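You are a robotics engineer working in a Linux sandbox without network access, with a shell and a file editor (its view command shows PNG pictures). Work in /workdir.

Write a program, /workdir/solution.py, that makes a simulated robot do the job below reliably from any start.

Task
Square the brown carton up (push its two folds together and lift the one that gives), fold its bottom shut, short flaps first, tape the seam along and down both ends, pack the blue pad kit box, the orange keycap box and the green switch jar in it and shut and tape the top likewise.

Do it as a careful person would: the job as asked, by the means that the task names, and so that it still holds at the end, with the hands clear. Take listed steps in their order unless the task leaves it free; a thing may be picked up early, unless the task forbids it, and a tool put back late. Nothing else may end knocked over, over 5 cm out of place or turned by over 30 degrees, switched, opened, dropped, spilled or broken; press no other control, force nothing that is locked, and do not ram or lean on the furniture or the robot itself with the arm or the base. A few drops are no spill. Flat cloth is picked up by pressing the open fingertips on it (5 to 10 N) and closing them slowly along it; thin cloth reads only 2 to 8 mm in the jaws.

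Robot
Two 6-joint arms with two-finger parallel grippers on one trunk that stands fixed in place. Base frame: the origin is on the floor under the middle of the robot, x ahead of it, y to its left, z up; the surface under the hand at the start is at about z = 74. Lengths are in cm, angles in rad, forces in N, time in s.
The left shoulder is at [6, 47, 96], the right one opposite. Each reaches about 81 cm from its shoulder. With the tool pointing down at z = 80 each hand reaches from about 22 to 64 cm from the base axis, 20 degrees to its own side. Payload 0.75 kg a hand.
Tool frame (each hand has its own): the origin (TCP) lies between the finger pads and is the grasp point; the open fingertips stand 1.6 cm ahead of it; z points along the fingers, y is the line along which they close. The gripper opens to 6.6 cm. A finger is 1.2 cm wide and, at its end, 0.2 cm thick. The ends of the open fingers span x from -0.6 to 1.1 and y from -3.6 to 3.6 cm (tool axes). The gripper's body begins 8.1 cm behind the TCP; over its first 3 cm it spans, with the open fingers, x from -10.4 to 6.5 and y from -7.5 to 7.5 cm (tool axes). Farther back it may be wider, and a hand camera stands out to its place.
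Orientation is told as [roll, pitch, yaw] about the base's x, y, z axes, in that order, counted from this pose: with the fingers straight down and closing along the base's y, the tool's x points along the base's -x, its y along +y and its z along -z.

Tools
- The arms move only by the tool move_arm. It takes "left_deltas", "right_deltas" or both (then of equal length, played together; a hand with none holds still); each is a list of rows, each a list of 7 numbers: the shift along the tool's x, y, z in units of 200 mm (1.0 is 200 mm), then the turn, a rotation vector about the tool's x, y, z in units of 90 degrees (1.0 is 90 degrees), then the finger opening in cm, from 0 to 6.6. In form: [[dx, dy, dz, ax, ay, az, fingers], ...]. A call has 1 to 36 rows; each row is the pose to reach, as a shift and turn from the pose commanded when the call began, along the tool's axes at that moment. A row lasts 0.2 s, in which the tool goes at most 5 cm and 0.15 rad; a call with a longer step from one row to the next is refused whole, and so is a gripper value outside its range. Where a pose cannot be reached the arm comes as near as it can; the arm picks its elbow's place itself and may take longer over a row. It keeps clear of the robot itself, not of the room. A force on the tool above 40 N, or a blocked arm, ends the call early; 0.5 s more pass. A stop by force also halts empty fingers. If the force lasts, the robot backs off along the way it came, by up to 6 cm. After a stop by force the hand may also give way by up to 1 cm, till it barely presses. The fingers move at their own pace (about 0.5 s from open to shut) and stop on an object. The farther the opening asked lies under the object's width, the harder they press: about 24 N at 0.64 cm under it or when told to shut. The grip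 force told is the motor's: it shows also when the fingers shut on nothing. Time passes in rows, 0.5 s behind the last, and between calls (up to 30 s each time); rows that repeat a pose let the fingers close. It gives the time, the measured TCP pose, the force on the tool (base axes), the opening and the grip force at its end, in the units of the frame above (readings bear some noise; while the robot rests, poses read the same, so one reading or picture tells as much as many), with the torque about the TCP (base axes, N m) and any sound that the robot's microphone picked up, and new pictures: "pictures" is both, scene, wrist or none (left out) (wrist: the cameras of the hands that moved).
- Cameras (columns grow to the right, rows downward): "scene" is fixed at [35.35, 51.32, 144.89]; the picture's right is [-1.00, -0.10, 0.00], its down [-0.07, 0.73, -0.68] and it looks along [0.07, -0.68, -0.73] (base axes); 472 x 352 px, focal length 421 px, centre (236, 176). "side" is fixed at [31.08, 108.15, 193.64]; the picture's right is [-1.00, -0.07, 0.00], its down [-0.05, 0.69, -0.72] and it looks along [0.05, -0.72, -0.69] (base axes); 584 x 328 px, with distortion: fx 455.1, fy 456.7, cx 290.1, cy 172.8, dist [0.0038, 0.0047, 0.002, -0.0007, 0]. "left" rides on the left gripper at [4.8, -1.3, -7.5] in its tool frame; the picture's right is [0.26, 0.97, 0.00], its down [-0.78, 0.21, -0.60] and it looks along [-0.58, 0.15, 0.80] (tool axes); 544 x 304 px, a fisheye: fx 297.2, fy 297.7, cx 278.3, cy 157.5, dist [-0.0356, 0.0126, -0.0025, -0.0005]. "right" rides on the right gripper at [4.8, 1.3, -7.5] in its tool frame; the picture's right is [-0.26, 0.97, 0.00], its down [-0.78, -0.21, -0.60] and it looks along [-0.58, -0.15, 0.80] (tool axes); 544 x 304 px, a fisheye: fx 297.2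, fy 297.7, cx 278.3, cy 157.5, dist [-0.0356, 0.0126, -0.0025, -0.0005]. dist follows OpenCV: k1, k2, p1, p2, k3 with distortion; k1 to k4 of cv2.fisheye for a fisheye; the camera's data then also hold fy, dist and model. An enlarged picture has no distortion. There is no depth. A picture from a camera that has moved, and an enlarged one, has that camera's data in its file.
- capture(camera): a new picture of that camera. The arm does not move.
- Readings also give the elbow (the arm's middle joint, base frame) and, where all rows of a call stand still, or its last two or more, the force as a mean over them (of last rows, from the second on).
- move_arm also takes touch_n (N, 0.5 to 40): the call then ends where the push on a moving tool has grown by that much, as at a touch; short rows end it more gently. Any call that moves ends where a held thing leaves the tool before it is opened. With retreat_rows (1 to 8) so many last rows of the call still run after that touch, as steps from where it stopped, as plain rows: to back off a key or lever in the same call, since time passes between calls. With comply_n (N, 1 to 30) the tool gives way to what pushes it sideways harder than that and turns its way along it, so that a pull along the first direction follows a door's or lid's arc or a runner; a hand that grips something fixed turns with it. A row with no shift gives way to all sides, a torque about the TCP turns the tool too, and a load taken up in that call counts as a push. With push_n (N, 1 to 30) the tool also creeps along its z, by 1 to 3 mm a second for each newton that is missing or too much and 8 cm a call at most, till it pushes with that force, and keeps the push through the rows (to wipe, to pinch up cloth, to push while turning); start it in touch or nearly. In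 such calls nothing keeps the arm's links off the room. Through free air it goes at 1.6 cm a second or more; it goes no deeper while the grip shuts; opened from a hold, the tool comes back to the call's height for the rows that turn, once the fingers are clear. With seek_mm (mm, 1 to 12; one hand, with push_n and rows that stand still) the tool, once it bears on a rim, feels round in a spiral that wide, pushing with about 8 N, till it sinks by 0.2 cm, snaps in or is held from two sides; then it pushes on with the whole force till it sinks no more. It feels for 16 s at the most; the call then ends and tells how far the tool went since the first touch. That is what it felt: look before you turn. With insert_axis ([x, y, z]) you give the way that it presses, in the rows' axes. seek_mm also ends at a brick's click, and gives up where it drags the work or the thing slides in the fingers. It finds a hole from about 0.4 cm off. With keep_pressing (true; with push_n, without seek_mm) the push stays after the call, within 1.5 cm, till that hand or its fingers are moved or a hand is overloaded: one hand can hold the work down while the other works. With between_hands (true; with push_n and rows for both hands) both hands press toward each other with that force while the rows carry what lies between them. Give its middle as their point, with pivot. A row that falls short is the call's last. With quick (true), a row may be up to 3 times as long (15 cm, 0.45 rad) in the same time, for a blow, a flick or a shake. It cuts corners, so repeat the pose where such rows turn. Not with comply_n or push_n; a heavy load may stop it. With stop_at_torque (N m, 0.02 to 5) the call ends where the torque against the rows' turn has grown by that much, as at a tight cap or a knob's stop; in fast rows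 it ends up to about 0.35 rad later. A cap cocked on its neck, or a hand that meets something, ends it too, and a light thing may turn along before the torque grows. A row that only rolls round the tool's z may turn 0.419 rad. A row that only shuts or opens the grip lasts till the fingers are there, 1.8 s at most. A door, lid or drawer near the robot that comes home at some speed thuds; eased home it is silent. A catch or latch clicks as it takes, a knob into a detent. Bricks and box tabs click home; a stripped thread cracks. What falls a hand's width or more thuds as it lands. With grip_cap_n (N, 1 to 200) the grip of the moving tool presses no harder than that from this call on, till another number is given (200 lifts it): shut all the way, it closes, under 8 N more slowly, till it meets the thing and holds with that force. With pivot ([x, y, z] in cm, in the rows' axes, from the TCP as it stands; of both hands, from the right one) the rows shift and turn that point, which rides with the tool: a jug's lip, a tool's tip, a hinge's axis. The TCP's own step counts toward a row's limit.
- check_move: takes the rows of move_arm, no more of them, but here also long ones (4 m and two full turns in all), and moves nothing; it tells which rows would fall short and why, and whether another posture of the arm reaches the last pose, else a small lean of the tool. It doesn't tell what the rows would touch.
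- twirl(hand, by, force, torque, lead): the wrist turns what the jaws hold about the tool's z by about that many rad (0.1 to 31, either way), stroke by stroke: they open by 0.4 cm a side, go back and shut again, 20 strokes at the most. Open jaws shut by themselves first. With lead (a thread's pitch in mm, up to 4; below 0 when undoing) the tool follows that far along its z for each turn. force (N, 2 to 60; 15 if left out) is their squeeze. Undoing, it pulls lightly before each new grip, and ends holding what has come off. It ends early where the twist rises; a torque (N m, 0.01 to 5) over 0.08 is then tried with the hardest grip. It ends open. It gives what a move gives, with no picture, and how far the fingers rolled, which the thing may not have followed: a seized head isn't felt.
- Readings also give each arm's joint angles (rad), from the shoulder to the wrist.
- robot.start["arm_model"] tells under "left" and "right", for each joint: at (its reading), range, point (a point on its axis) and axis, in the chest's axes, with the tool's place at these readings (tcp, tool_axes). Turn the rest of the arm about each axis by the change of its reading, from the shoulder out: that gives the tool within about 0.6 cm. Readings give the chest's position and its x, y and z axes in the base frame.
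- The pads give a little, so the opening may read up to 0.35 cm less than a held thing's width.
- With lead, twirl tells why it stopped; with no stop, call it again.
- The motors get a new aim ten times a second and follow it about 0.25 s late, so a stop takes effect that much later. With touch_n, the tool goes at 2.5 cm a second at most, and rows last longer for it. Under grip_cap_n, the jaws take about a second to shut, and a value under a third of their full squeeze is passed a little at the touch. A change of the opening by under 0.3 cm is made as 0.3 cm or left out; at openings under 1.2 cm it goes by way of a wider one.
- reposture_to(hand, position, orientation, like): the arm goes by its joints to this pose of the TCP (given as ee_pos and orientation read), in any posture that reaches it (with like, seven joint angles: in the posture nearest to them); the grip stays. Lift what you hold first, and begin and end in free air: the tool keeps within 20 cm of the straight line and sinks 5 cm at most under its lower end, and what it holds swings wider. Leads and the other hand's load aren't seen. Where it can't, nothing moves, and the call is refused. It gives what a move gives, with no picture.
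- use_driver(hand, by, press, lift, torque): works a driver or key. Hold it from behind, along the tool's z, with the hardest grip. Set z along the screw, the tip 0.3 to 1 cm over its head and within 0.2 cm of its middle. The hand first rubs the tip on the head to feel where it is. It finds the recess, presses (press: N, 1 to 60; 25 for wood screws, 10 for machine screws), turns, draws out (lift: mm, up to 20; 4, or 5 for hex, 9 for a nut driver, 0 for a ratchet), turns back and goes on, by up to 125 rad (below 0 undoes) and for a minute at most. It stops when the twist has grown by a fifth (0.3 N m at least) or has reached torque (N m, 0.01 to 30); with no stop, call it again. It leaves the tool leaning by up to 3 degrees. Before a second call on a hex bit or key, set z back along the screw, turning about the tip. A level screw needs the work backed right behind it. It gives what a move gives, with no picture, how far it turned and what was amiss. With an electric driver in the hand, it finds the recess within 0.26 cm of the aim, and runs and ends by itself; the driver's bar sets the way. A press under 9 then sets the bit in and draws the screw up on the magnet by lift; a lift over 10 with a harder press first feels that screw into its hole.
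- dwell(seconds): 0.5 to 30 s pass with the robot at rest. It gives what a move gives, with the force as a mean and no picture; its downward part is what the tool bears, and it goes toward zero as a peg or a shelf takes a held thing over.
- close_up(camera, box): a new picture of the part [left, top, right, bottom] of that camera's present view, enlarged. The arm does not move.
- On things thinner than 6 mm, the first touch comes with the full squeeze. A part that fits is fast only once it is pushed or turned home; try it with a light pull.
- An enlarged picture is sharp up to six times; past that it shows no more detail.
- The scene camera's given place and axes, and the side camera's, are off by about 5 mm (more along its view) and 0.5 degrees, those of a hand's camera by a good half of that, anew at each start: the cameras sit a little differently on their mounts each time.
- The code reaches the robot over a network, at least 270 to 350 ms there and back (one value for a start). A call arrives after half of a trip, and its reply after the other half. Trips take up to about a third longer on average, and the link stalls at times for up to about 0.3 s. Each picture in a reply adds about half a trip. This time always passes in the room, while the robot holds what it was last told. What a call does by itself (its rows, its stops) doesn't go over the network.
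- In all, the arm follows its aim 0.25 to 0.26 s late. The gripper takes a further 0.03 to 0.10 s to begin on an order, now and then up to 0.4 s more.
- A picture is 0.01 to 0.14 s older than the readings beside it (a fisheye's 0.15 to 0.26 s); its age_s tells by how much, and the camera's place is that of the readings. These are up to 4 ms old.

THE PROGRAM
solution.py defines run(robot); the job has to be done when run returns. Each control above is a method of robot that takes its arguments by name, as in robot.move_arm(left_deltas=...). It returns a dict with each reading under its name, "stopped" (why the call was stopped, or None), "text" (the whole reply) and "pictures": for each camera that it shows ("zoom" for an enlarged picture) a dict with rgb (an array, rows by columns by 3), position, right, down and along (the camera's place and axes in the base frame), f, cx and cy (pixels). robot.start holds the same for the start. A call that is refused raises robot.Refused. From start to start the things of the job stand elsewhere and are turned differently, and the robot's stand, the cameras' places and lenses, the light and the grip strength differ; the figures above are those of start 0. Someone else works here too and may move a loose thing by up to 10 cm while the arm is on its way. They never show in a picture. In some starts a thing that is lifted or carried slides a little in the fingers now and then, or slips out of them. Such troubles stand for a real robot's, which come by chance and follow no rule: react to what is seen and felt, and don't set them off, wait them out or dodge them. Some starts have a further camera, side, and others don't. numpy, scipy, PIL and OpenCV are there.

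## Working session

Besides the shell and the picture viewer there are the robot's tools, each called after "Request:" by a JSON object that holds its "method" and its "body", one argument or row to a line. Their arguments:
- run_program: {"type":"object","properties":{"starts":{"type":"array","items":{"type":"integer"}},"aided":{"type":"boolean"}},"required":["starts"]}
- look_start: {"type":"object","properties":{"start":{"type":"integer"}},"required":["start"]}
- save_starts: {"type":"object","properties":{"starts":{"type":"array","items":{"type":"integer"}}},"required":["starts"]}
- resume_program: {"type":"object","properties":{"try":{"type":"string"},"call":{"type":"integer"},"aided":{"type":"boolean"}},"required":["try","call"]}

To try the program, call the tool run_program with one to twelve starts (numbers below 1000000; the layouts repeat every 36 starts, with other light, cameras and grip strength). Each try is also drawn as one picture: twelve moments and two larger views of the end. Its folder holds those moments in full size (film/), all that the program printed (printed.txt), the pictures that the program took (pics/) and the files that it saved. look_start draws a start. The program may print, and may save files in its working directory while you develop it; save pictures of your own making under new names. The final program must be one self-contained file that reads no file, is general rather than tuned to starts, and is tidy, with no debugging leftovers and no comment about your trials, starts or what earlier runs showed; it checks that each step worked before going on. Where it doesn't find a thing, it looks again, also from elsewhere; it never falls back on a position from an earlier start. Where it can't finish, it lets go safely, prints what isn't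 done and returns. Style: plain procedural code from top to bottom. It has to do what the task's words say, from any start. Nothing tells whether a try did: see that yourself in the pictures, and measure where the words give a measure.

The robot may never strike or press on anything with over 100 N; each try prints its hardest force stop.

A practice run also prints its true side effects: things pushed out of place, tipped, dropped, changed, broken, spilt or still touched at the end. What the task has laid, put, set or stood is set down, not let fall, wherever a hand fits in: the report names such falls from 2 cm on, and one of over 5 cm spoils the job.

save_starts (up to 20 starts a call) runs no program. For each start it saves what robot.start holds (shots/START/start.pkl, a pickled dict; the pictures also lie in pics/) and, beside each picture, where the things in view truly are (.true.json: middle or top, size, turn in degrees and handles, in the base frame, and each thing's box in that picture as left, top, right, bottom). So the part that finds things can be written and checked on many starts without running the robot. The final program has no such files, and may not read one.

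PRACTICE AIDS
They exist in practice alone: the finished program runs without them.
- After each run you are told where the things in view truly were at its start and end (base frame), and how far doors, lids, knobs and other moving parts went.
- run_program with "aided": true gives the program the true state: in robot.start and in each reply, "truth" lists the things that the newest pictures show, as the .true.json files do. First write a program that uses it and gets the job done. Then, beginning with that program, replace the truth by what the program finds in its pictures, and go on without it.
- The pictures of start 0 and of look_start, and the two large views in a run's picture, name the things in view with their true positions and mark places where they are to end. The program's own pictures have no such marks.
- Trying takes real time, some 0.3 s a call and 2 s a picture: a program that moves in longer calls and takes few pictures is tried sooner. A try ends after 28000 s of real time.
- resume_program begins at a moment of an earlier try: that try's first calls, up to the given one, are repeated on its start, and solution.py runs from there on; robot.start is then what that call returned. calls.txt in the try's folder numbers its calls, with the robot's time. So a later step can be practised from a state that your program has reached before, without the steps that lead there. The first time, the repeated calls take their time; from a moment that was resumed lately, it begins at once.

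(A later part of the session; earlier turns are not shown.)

View /workdir/v/m.png

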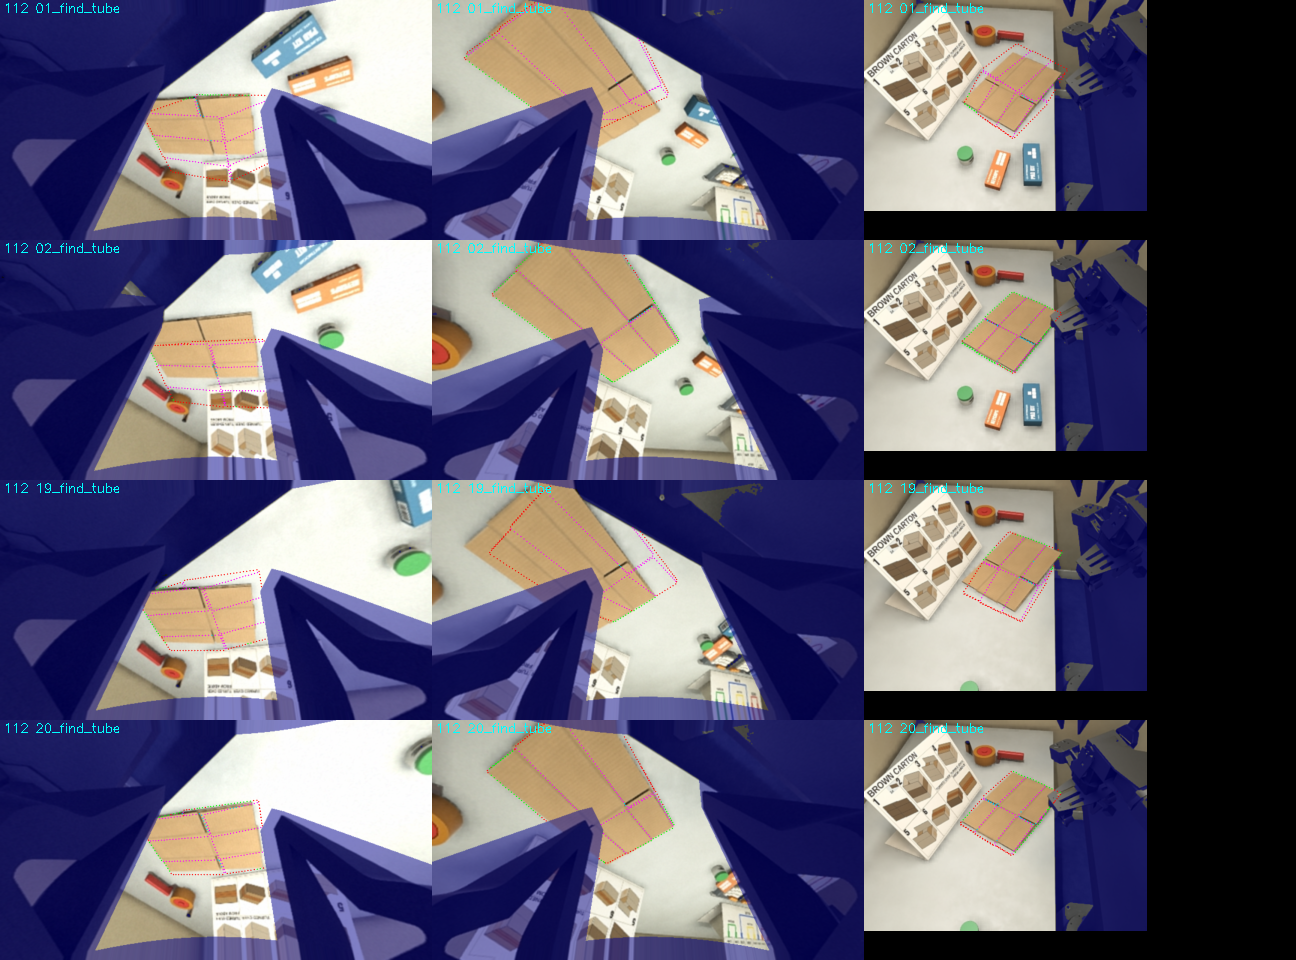

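```bash
cd /workdir; wc src/*.py; cat build.py; cat ed.py; cat lg.sh; nproc
```

```text
  293  1514 10923 src/a_motion.py
  271  2275 15364 src/b_find.py
  143  1105  7777 src/b_truth.py
  246  1861 14068 src/b_vision.py
  858  6036 41078 src/c_job.py
   42   141  1299 src/d_main.py
   62   503  3395 src/devhead.py
   21   102   763 src/t_probe.py
   30   229  1430 src/t_x.py
 1966 13766 96097 total
import sys
parts=sys.argv[1:] or ['a_motion','b_vision','b_find','devhead','b_truth','c_job','d_main']
open('/workdir/solution.py','w').write(''.join(open(f'/workdir/src/{p}.py').read() for p in parts))
import re
def sub(path, old, new, n=1):
    path='/workdir/src/'+path+'.py'; s=open(path).read()
    assert s.count(old)>=1, (path, old[:60])
    assert n!=1 or s.count(old)==1, ('many', old[:60])
    open(path,'w').write(s.replace(old,new))
def func(path, name, new):
    path='/workdir/src/'+path+'.py'; s=open(path).read()
    m=re.search(r'^def %s\(.*?\n(?=\n\n\S|\Z|def )'%name, s, re.S|re.M)
    assert m, name
    rest=s[m.end():]
    if not new: rest=rest.lstrip('\n')
    open(path,'w').write(s[:m.start()]+new.lstrip('\n')+rest)
#!/bin/bash
# usage: lg.sh RUN [from-pattern] [grep -v pattern]
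cd /workdir; for d in runs/$1*; do echo "#### $d"; sed -n "/${2:-.}/,\$p" $d/log.txt | grep -vE "${3:-^aside|took|^flat}" | sed -E "s/(ba|fr|le|ri)[BT]=-?[01] //g; s/np.float[0-9]*//g; s/array//g; s/ +/ /g; s/\[ /[/g; s/-0\. /0 /g; s/\.([] ])/\1/g" | cut -c1-150; done
2
```

```bash
cd /workdir; cat src/a_motion.py
```

```text
import cv2
import numpy as np
from scipy.optimize import least_squares
from scipy.spatial import ConvexHull
from scipy.spatial.transform import Rotation as Rot

TABLE = 74.0
OPEN = 6.6
HANDS = ('left', 'right')
SIDE = {'left': 1, 'right': -1}
UP = np.array([0.0, 0.0, 1.0])
DOWN_AXES = np.diag([-1.0, 1.0, -1.0])
LAG = np.array([0.0045, 0.007, 0.008, 0.003, 0.002, 0.002])
LOW = np.array([-3.05, -1.815, 0.035, -3.05, 0.0, -3.05])
HIGH = np.array([3.05, 1.22, 3.1, 3.05, 2.2, 3.05])
REACH = 58.5
HAND_HULL = np.array([(x, y, z) for x in (-6, -11.3) for y in (-2.2, 2.2) for z in (-9.5, -13.8)]
                     + [(x, y, z) for x in (-2, 2) for y in (-7.5, 7.5) for z in (-8.1, -11.3)]
                     + [(6.3, y, z) for y in (-2, 2) for z in (-7.3, -9.4)] + [(0, 0, 1.6)])
LENGTH, WIDTH, WALL, FLAP, BOARD, LID = 22.0, 15.0, 10.1, 7.7, 0.35, 1.0
ITEMS = {'blue pad kit box': (13.0, 5.4, 3.8), 'orange keycap box': (12.0, 4.8, 2.6), 'green switch jar': (5.0, 5.0, 4.5)}
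GUN_GRIP, GUN_ROLL, GUN_ROLLER = np.array([(-5.3, -1.75, 0), (3.55, 0.9, 0), (14.1, -5.0, 0)])
S = {}


class Failed(Exception):
    """A step that could not be done."""


def need(ok, what):
    if not ok:
        raise Failed(what)


# ---------------------------------------------------------------- geometry

def vec(*a):
    return np.array(a, float)


def unit(v):
    v = np.asarray(v, float)
    return v / np.linalg.norm(v)


def at(p, z):
    return vec(p[0], p[1], z)


def sin(deg):
    return np.sin(np.radians(deg))


def cos(deg):
    return np.cos(np.radians(deg))


def tan(deg):
    return np.tan(np.radians(deg))


def way(deg):
    return vec(cos(deg), sin(deg), 0)


def heading(v):
    return np.degrees(np.arctan2(v[1], v[0]))


def wrap(deg, period=360):
    return (deg + period / 2) % period - period / 2


def turn(axis, deg):
    return Rot.from_rotvec(unit(axis) * np.radians(deg)).as_matrix()


def axes(z, x):
    z = unit(z)
    y = unit(np.cross(z, x))
    return np.column_stack([np.cross(y, z), y, z])


def tip(p, r, g=None, y=0.0):
    """The way point that puts the fingers' end, y across from their middle, at p."""
    return p - r @ vec(0.4, y, 1.6), r, g


def blend(a, b, t):
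    return a[0] + t * (b[0] - a[0]), a[1] @ Rot.from_rotvec(t * Rot.from_matrix(a[1].T @ b[1]).as_rotvec()).as_matrix()


def gap(a, b):
    return np.linalg.norm(a[0] - b[0]), Rot.from_matrix(a[1].T @ b[1]).magnitude()


# ---------------------------------------------------------------- arms

def shoulder(hand):
    return vec(6, 47 * SIDE[hand], 96)


def forward(hand, q):
    """The tool's pose at these angles of waist, shoulder, elbow, forearm, wrist and tool."""
    base = Rot.from_euler('Z', -SIDE[hand] * q[0])
    fore = base * Rot.from_euler('Y', q[1] + q[2] - np.pi / 2)
    m = (fore * Rot.from_euler('XYX', [-SIDE[hand] * q[3], q[4], -SIDE[hand] * q[5]])).as_matrix()
    upper = (base * Rot.from_euler('Y', q[1] + 0.196)).apply(vec(0, 0, 30.58))
    return shoulder(hand) + upper + fore.apply(vec(30, 0, 0)) + 20 * m[:, 0], np.column_stack([-m[:, 2], m[:, 1], m[:, 0]])


def stretch(hand, p, r):
    return np.linalg.norm(p - 20 * r[:, 2] - shoulder(hand))


def joints(hand, p, r):
    w = p - 20 * r[:, 2] - shoulder(hand)
    az = np.arctan2(w[1], w[0])
    a, b = 30.58, 30.0
    d = min(np.linalg.norm(w), a + b - 1e-3)
    lean = np.pi / 2 - np.arcsin(unit(w)[2]) - np.arccos((a * a + d * d - b * b) / (2 * a * d))
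    bend = np.pi - np.arccos((a * a + b * b - d * d) / (2 * a * b))
    fore = Rot.from_euler('ZY', [az, lean + bend - np.pi / 2]).as_matrix()
    q = Rot.from_matrix(fore.T @ np.column_stack([r[:, 2], r[:, 1], -r[:, 0]])).as_euler('XYX')
    return vec(-SIDE[hand] * az, lean - 0.196, bend + 0.196, -SIDE[hand] * q[0], q[1], -SIDE[hand] * q[2])


def reachable(hand, p, r, margin=0.1):
    q, hull = joints(hand, p, r), p + HAND_HULL @ r.T
    off_platform = np.all((hull[:, 0] > 21) | (hull[:, 2] > 85))
    return bool(stretch(hand, p, r) <= REACH and off_platform and np.all((q > LOW + margin) & (q < HIGH - margin)))


def within_reach(hand, p, r):
    """The pose, leant toward the arm's shoulder as far as it has to be."""
    axis = np.cross(UP, shoulder(hand) - p)
    return next((p, turn(axis, lean) @ r) for lean in range(0, 41, 2) if stretch(hand, p, turn(axis, lean) @ r) < REACH or lean == 40)


def pose(hand):
    return reading(S['reply'], hand)


def reading(reply, hand):
    return vec(*reply[hand + '_ee_pos']), Rot.from_euler('xyz', reply[hand + '_orientation']).as_matrix() @ DOWN_AXES


def opening(hand):
    return S['reply'][hand + '_opening']


def lead(hand, p, r):
    """The command that brings the soft arm to this pose: each joint is led by the lag of its friction."""
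    q = joints(hand, p, r)
    S['sense'][hand] = np.clip(S['sense'][hand] + (q - joints(hand, *S['aim'][hand])) / 0.003, -1, 1)
    S['aim'][hand] = (p, r)
    a, b = forward(hand, q), forward(hand, q + LAG * S['sense'][hand] + S['bias'][hand])
    S['cmd'][hand] = (p + b[0] - a[0], b[1] @ a[1].T @ r)
    return S['cmd'][hand]


def move(left=None, right=None, step=3.0, spin=0.11, **options):
    """Plays way points (position, axes, opening; None keeps a value) in step; tells why it stopped, if it did."""
    paths = {h: p if isinstance(p, list) else [p] for h, p in zip(HANDS, (left, right)) if p is not None}
    rows = {h: [] for h in paths}
    last = {h: (*S['aim'][h], S['grip'][h]) for h in paths}
    for i in range(max(map(len, paths.values()))):
        goal = {}
        for h, path in paths.items():
            point = (*path[min(i, len(path) - 1)], None)
            goal[h] = tuple(last[h][k] if point[k] is None else point[k] for k in range(3))
        gaps = np.max([gap(last[h], goal[h]) for h in paths], axis=0)
        n = int(max(1, np.ceil(gaps[0] / step - 1e-6), np.ceil(gaps[1] / spin - 1e-6)))
        for h in paths:
            rows[h] += [(*blend(last[h], goal[h], k / n), goal[h][2]) for k in range(1, n + 1)]
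        last = goal
    for i in range(0, max(map(len, rows.values())), 36):
        deltas = {h + '_deltas': [] for h in paths}
        for h in paths:
            p0, r0 = S['cmd'][h]
            for p, r, S['grip'][h] in rows[h][i:i + 36]:
                before, goal = S['cmd'][h], lead(h, p, r)
                p, r = S['cmd'][h] = blend(before, goal, 1 / max(1, *(gap(before, goal) / vec(4.8, 0.146))))
                row = np.r_[r0.T @ (p - p0) / 20, Rot.from_matrix(r0.T @ r).as_rotvec() / (np.pi / 2), S['grip'][h]]
                deltas[h + '_deltas'].append(row.tolist())
        reply = S['reply'] = S['robot'].move_arm(**deltas, **options)
        if reply['stopped'] or 'out of reach' in reply['text']:
            for h in paths:
                S['aim'][h], S['sense'][h] = pose(h), np.zeros(6)
                lead(h, *pose(h))
            return reply['stopped'] or 'out of reach'
    return None


def shifted(hand, by, g=None):
    p, r = S['aim'][hand]
    return p + by, r, g


def fingers(g, hands, **options):
    move(**{h: [(None, None, g)] * 2 for h in hands}, **options)


def wait(seconds):
    while seconds > 0:
        S['reply'] = S['robot'].dwell(seconds=float(np.clip(seconds, 0.5, 30)))
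        seconds -= 30


def swing(hand, p, r, g=None):
    """A path through free air on which the joints turn evenly."""
    a, b = joints(hand, *S['aim'][hand]), joints(hand, p, r)
    return [(*forward(hand, a + t * (b - a)), g) for t in np.linspace(0, 1, 7)[1:]]


def travel(**goals):
    return move(**{h: swing(h, *goal) for h, goal in goals.items()}, step=3.8)


def reposture(hand, p, r):
    """Goes by the joints; afterwards the commanded pose is known exactly."""
    S['aim'][hand], S['sense'][hand] = (p, r), np.zeros(6)
    p, r = lead(hand, p, r)
    try:
        S['reply'] = S['robot'].reposture_to(hand=hand, position=p.tolist(), like=np.insert(joints(hand, p, r), 2, 0).tolist(),
                                             orientation=Rot.from_matrix(r @ DOWN_AXES).as_euler('xyz').tolist())
    except S['robot'].Refused:
        S['aim'][hand] = pose(hand)
        lead(hand, *pose(hand))


def settle(hands=HANDS):
    """In free air: trims each arm's sag until it rests where it is aimed."""
    for _ in range(3):
        off = [h for h in hands if gap(pose(h), S['aim'][h])[0] > 0.15]
        if not off:
            return
        for h in off:
            miss = np.clip(joints(h, *S['aim'][h]) - joints(h, *pose(h)), -0.015, 0.015) * vec(1, 1, 1, 0, 1, 0)
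            back = miss * S['sense'][h] < 0
            S['bias'][h] = np.clip(S['bias'][h] + np.where(back, 0.5, 0.9) * miss, -0.04, 0.04)
            S['sense'][h] = np.where(back & (abs(miss) > 0.002), np.sign(miss), S['sense'][h])
        move(**{h: (None, None) for h in off})


def held_up(hand):
    """How far the hand is kept above its aim."""
    return pose(hand)[0][2] - S['aim'][hand][0][2]


def bear_down(hands, press, most=3.5):
    """Lowers the hands in small steps until they no longer follow and are kept up by press; tells whether they are."""
    lag = dict.fromkeys(hands, 0.5)
    for _ in range(int(most / 0.25)):
        before = {h: pose(h)[0][2] for h in hands if held_up(h) - lag[h] < press}
        if not before or move(**{h: shifted(h, -0.25 * UP) for h in before}):
            return True
        lag.update({h: held_up(h) for h in before if before[h] - pose(h)[0][2] > 0.13})
    return False


def go_clear(**goals):
    """Lifts the hands above everything on the table and takes them, open, to these poses."""
    low = {h: within_reach(h, at(S['aim'][h][0], 104), S['aim'][h][1]) for h in goals if S['aim'][h][0][2] < 103}
    if low:
        move(**low)
    travel(**{h: (*goal, OPEN) for h, goal in goals.items()})
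    for h in goals:
        reposture(h, *goals[h])


def rest(*hands):
    go_clear(**{h: (vec(27, 30 * SIDE[h] - 3, 108), axes(-UP, way(150 * SIDE[h]))) for h in hands})


def look_pose(hand, eye, target):
    """The pose that has the hand's camera at eye, with the target between its open fingers."""
    place, lens = S['mount'][hand]
    r = axes(target - eye, -UP) @ axes(lens[:, 2] - 0.14 * lens[:, 1], vec(1, 0, 0)).T
    return eye - r @ place, r


def begin(robot):
    S.update(robot=robot, reply=robot.start, cmd={}, aim={}, grip={}, sense={}, mount={}, white={}, items={}, flaws=[])
    S['bias'] = dict.fromkeys(HANDS, vec(0, -0.002, -0.006, 0, 0, 0))
    S['error'] = dict.fromkeys(HANDS + ('scene',), np.zeros(6))
    S['doubt'] = dict.fromkeys(HANDS, vec(2.5, 2.5, 2.5, 0.4, 0.4, 0.4)) | {'scene': np.full(6, 0.3)}
    for h in HANDS:
        (p, r), picture = pose(h), robot.start['pictures'][h]
        S['mount'][h] = (r.T @ (picture['position'] - p), r.T @ np.column_stack([picture[k] for k in ('right', 'down', 'along')]))
    for h in HANDS:
        S['grip'][h] = float(np.clip(opening(h), 0, OPEN))
        reposture(h, pose(h)[0], DOWN_AXES)
```

```bash
cd /workdir; cat src/b_vision.py
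```

```text
# ---------------------------------------------------------------- pictures

BLUR = 0.5
FINGER = np.array([(x, y, z) for z, xs, ys in ((1.8, (-0.4, 1.2), (-0.25, 0.5)), (-5.4, (-2.9, 3.4), (0.3, 3.6))) for x in xs for y in ys])


def ramp(x, zero, one):
    return np.clip((x - zero) / (one - zero), 0, 1)


def project(view, points):
    local = (points - view['place']) @ view['axes']
    return view['centre'] + view['f'] * local[..., :2] / np.maximum(local[..., 2:], 0.5)


def on_plane(view, pixels, z):
    rays = np.concatenate([(pixels - view['centre']) / view['f'], np.ones_like(pixels[..., :1])], -1) @ view['axes'].T
    return view['place'] + rays * (z - view['place'][2]) / np.minimum(rays[..., 2:], -0.02)


def sample(image, pixels):
    if not pixels.size:
        return np.zeros(pixels.shape[:-1] + image.shape[2:])
    flat = np.clip(pixels, -9, 9999).reshape(-1, 2).astype(np.float32)
    rows = np.resize(flat, (len(flat) // 1000 + 1, 1000, 2))
    values = cv2.remap(image, rows, None, cv2.INTER_LINEAR).reshape(-1, *image.shape[2:])
    return values[:len(flat)].reshape(*pixels.shape[:-1], *image.shape[2:])


def cover(view, parts, scale=1.0):
    """The mask of these convex parts in the view."""
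    mask = np.zeros(np.round(np.array(view['seen'].shape) * scale).astype(int), np.uint8)
    for part in parts:
        cv2.fillConvexPoly(mask, cv2.convexHull(np.round(16 * (scale * (project(view, part) + 0.5) - 0.5)).astype(np.int32)), 1, shift=4)
    return mask


def grain(view, parts):
    """The size of a pixel on these parts."""
    return np.linalg.norm(np.vstack(parts).mean(0) - view['place']) / view['f']


def blobs(shows):
    mask = cv2.morphologyEx((shows > 0.5).astype(np.uint8), cv2.MORPH_CLOSE, np.ones((5, 5)))
    return cv2.findContours(mask, cv2.RETR_EXTERNAL, cv2.CHAIN_APPROX_SIMPLE)[0]


def solid(shows):
    """A colour's map with the print inside its patches filled in."""
    shows = shows.astype(np.float32)
    for blob in blobs(shows):
        cv2.fillConvexPoly(shows, cv2.convexHull(blob), 1)
    return shows


def make_view(name, reply):
    """A picture without distortion, its camera, and for each colour a map of where it shows."""
    picture = reply['pictures'][name]
    rgb, f, centre = picture['rgb'].astype(np.float32), picture['f'], vec(picture['cx'], picture['cy']) - 0.5
    seen = np.ones(rgb.shape[:2], np.float32)
    view = dict(name=name, place=vec(*picture['position']), axes=np.column_stack([picture[k] for k in ('right', 'down', 'along')]), f=f)
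    if picture.get('model') == 'fisheye':
        lens = np.array([[f, 0, centre[0]], [0, picture['fy'], centre[1]], [0, 0, 1]])
        centre = vec(360, 200)
        maps = cv2.fisheye.initUndistortRectifyMap(lens, vec(*picture['dist']), np.eye(3), np.array([[f, 0, 360], [0, f, 200], [0, 0, 1.0]]), (720, 400), cv2.CV_32FC1)
        rgb, seen = cv2.remap(rgb, *maps, cv2.INTER_CUBIC, borderMode=cv2.BORDER_REPLICATE).clip(0, 255), cv2.remap(seen, *maps, cv2.INTER_NEAREST)
    view.update(centre=centre, seen=seen, pivot=view['place'], tool=view['axes'], error=S['error'][name], doubt=S['doubt'][name])
    if name in HANDS:
        p, r = reading(reply, name)
        view.update(pivot=p, tool=r)
        seen[cover(view, [p + ((FINGER + (0, reply[name + '_opening'] / 2, 0)) * (1, side, 1)) @ r.T for side in (-1, 1)]) > 0] = 0
    logs = np.log(cv2.GaussianBlur(rgb, (0, 0), 0.8) + 4)
    light, a, b = logs.mean(2), logs[..., 0] - logs[..., 1], logs[..., 1] - logs[..., 2]
    grey = (seen > 0) & (light > 4.7) & (np.hypot(a, b - 0.05) < 0.18) & (rgb.max(2) < 252)
    if grey.sum() > S['white'].get(name, (0,))[0]:
        S['white'][name] = (grey.sum(), np.median(a[grey]), np.median(b[grey]), np.median(light[grey]))
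    _, a0, b0, light0 = S['white'].get(name, (0, 0, 0.05, 5.3))
    a, b, light = a - a0, b - b0, light - light0
    dark = cv2.morphologyEx(((light < -1.05) & (abs(cv2.blur(a, (3, 3))) < 0.13)).astype(np.uint8), cv2.MORPH_OPEN, np.ones((3, 3)))
    red, amber = ramp(a - b, 0.2, 0.4) * ramp(a, 0.3, 0.45), ramp(a, 0.26, 0.34) * ramp(b - a, 0.1, 0.2) * ramp(b, 0.45, 0.6)
    view.update(rgb=cv2.GaussianBlur(rgb, (0, 0), 0.6), light=light, a=a, b=b, clear=seen * (1 - dark), red=red, gun=np.maximum(red, amber),
                tape=np.maximum(ramp(light, -0.8, -1.2), ramp(a, 0.36, 0.48)), any=np.ones_like(a),
                brown=ramp(a, 0.09, 0.18) * ramp(b, 0.1, 0.22) * ramp(a, 0.52, 0.42) * (1 - dark),
                orange=solid(seen * ramp(a, 0.22, 0.32) * ramp(1.2 * a - b, -0.04, 0.03) * ramp(b - 0.45 * a, 0, 0.06)),
                blue=solid(seen * ramp(a, -0.12, -0.26) * ramp(b, 0.02, -0.08)), green=ramp(a, -0.15, -0.3) * ramp(b, 0.1, 0.25))
    return view


def look(*cameras):
    return [make_view(name, S['reply'] | {'pictures': S['robot'].capture(camera=name)['pictures']}) for name in cameras]


def corrected(view, error):
    """The view with its camera turned about the hand, or itself, and shifted."""
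    m = view['tool'] @ Rot.from_rotvec(np.radians(error[:3])).as_matrix() @ view['tool'].T
    return view | dict(axes=m @ view['axes'], place=view['pivot'] + m @ (view['place'] - view['pivot']) + error[3:])


# ---------------------------------------------------------------- fitting a model's edges to pictures

def block(origin, *sides):
    return origin + np.array([(i, j, k) for i in (0, 1) for j in (0, 1) for k in (0, 1)]) @ np.array(sides)


def drum(centre, axis, radius):
    ring = axes(axis, vec(0.6, 0.5, 0.62)) @ np.array([way(a) for a in range(0, 360, 18)]).T
    return np.vstack([centre + radius * ring.T + side * axis / 2 for side in (-1, 1)])


def hidden(view, points, parts, owner=-1):
    """Which points lie behind a part other than their own."""
    rays, behind = points - view['place'], False
    for k, part in enumerate(parts):
        planes = ConvexHull(part).equations
        slope, room = rays @ planes[:, :3].T, -planes[:, :3] @ view['place'] - planes[:, 3]
        reach = room / np.where(abs(slope) < 1e-9, 1e-9, slope)
        enter, leave = np.where(slope < 0, reach, 0).max(-1), np.where(slope >= 0, reach, 9).min(-1)
        behind |= (owner != k) & (enter < leave) & (enter < 1 - 0.1 / np.linalg.norm(rays, axis=-1))
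    return behind


def contours(view, parts, spacing=5):
    """Points on the parts' visible contours: as blends of two corners, with their outward normal, and whether they are on the whole's outline."""
    corners, starts = np.vstack(parts), np.cumsum([0] + [len(part) for part in parts])
    pixels, sides = project(view, corners), []
    for k in range(len(parts)):
        hull = starts[k] + cv2.convexHull(pixels[starts[k]:starts[k + 1]].astype(np.float32), returnPoints=False).ravel()
        sides += [(i, j, k) for i, j in zip(hull, np.roll(hull, -1))]
    sides = np.array(sides)
    spans = pixels[sides[:, 1]] - pixels[sides[:, 0]]
    counts = np.minimum(np.linalg.norm(spans, axis=1) / spacing + 0.6, 60).astype(int)
    side = np.repeat(np.arange(len(sides)), counts)
    t = ((np.arange(len(side)) - (np.cumsum(counts) - counts)[side] + 0.5) / counts[side])[:, None]
    ends, owner, normal = sides[side, :2], sides[side, 2], spans[side, ::-1] * (1, -1) / np.linalg.norm(spans[side], axis=1, keepdims=True)
    spots = corners[ends[:, 0]] * (1 - t) + corners[ends[:, 1]] * t
    points = project(view, spots)
    keep = (sample(view['clear'], points) > 0.9) & ~hidden(view, spots, parts, owner)
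    mask = cover(view, parts)
    outer = sample(mask, points + 2.5 * normal) + sample(mask, points + 5 * normal) == 0
    return dict(ends=ends[keep], t=t[keep], owner=owner[keep], normal=normal[keep], outer=outer[keep], pixels=points[keep])


def match_edges(view, points, colours, reach):
    """For each contour point the best edge along its normal: how far off it is and how sure."""
    steps = np.arange(-reach - 3, reach + 4)
    lines = points['pixels'][:, None] + steps[:, None] * points['normal'][:, None]
    rgb, clear, own = sample(view['rgb'], lines), sample(view['clear'], lines), np.zeros(lines.shape[:2])
    for colour in set(colours):
        mine = np.array(colours)[points['owner']] == colour
        own[mine] = sample(view[colour], lines[mine])
    change = np.linalg.norm(rgb[:, 4:-2] - rgb[:, 2:-4], axis=2)
    sharp = ramp(change / (rgb.mean((1, 2))[:, None] + 30), 0.04, 0.3)
    peak = (change >= np.roll(change, 1, 1)) & (change >= np.roll(change, -1, 1))
    fitting = np.where((points['outer'] & (np.array(colours)[points['owner']] != 'any'))[:, None], ramp(own[:, :-6] - own[:, 6:], 0.1, 0.7), 0.6 * own[:, :-6] * own[:, 6:])
    sure = sharp * peak * fitting * clear[:, :-6] * clear[:, 6:]
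    sure[:, [0, -1]] = 0
    n, best = np.arange(len(sure)), np.argmax(sure * np.exp(-0.7 * (steps[3:-3] / reach) ** 2), axis=1).clip(1, 2 * reach - 1)
    before, top, after = (change[n, best + k] for k in (-1, 0, 1))
    return steps[3:-3][best] + BLUR + ((after - before) / (4 * top - 2 * before - 2 * after + 1e-6)).clip(-0.5, 0.5), sure[n, best]


def best_shift(view, parts, colour, reach):
    """The shift in the picture, by up to reach cm, at which the parts best cover a patch of this colour; and how well they do."""
    inside = cover(view, parts, 0.25).astype(np.float32)
    rim = cv2.dilate(inside, np.ones((7, 7))) - inside
    x, y, w, h = cv2.boundingRect((inside + rim).astype(np.uint8))
    if not w:
        return np.zeros(2), 0.0
    shows = cv2.resize((2 * view[colour] - 1) * view['clear'], inside.shape[::-1], interpolation=cv2.INTER_AREA)
    n = int(reach / grain(view, parts) / 4)
    scores = cv2.matchTemplate(np.pad(shows, n)[y:y + h + 2 * n, x:x + w + 2 * n], (inside - 0.7 * rim)[y:y + h, x:x + w], cv2.TM_CCORR)
    spot = np.unravel_index(scores.argmax(), scores.shape)
    return 4.0 * (vec(*spot[::-1]) - n), scores.max() * (4 * grain(view, parts)) ** 2


def solve(views, model, state, prior, spread, targets):
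    """Least squares over the model's values and each camera's error, so that the contour points come onto their targets."""
    free, n = np.flatnonzero(spread > 0), len(state) - 6 * len(views)

    def residuals(x):
        state[free] = x
        corners, out = np.vstack(model(state[:n])), [(x - prior[free]) / spread[free]]
        for k, (view, (points, goal, weight)) in enumerate(zip(views, targets)):
            moved = corners[points['ends'][:, 0]] * (1 - points['t']) + corners[points['ends'][:, 1]] * points['t']
            miss = np.sum((project(corrected(view, state[n + 6 * k:n + 6 * k + 6]), moved) - goal) * points['normal'], 1)
            out.append(miss * weight)
        return np.concatenate(out)

    state[free] = least_squares(residuals, state[free], x_scale=spread[free], max_nfev=3).x


def fit(views, model, colours, guess, spread, search=0, errors=None, capture=2.0):
    """Moves the model until its contours lie on the pictures' edges. Gives its values, the share of its outline that was found, and the cameras' errors."""
    n = len(guess)
    prior = np.concatenate([guess] + [view['error'] for view in views])
    spread = np.concatenate([spread] + [view['doubt'] for view in views])
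    state = prior.copy() if errors is None else np.concatenate([guess, np.ravel(errors)])
    widest = min(capture / min(grain(view, model(guess)) for view in views), 48)
    for reach in [0] * bool(search) + [r for r in (48, 34, 22, 14, 9, 6) if r < 1.2 * widest] + [4, 3]:
        parts, targets, found, total = model(state[:n]), [], 0, 1e-6
        for view, error in zip(views, state[n:].reshape(-1, 6)):
            view = corrected(view, error)
            points = contours(view, parts)
            if reach:
                off, sure = match_edges(view, points, colours, reach)
                goal, weight = points['pixels'] + off[:, None] * points['normal'], np.sqrt(sure / (1 + (2.5 * off / reach) ** 2)) / (0.6 * reach)
                hits = (sure > 0.2) * (abs(off) < max(1.6, 0.15 / grain(view, parts)))
                found, total = found + np.sum(hits * points['outer']), total + np.sum(points['outer'])
            else:
                shift, score = best_shift(view, parts, colours[0], search)
                goal, weight = points['pixels'] + shift, points['outer'] * (score > 0) / 20
            targets.append((points, goal, weight))
        solve(views, model, state, prior, spread, targets)
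    return state[:n], found / total, state[n:].reshape(-1, 6)


# ---------------------------------------------------------------- the carton

def carton_parts(c, u, w, angle, flaps):
    """Walls and flaps of the carton about its middle; the flaps at its +w end, short ones first, have these angles, those at the other end the last one."""
    n = np.cross(w, u)
    slant = WIDTH * (cos(angle) * u + sin(angle) * n)
    a = c - (LENGTH * u + slant) / 2
    sides = [(a + slant, -slant), (a + LENGTH * u, slant), (a + LENGTH * u + slant, -LENGTH * u), (a, LENGTH * u)]
    walls, upper, lower = [], [], []
    for k, (start, side) in enumerate(sides):
        out, half = unit(np.cross(side, w)), WALL / 2 - BOARD * (k < 2)
        walls.append(block(start - half * w, side, 2 * half * w, BOARD * out))
        start, side = start + 0.3 * unit(side), side - 0.6 * unit(side)
        for parts, end, bend in ((upper, w, flaps[k]), (lower, -w, flaps[4])):
            parts.append(block(start + half * end, side, (FLAP - 0.1 * (k < 2)) * (cos(bend) * end - sin(bend) * out), BOARD * (cos(bend) * out + sin(bend) * end)))
    return walls + upper + lower


def lying(x):
    """The tube on its front wall: that wall's middle, its direction, and the angle at the left fold."""
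    u = way(x[2])
    return carton_parts(at(x, TABLE + BOARD) + WIDTH / 2 * (cos(x[3]) * u + sin(x[3]) * UP), u, np.cross(u, UP), x[3], np.zeros(5))


def standing(x):
    """The carton on end: middle, seam direction, shear, angles of the near, far, left and right flap, and of those below."""
    rise = FLAP if x[8] < 45 else BOARD
    return carton_parts(at(x, TABLE + rise + WALL / 2), way(x[2]), UP, x[3], x[4:])
```

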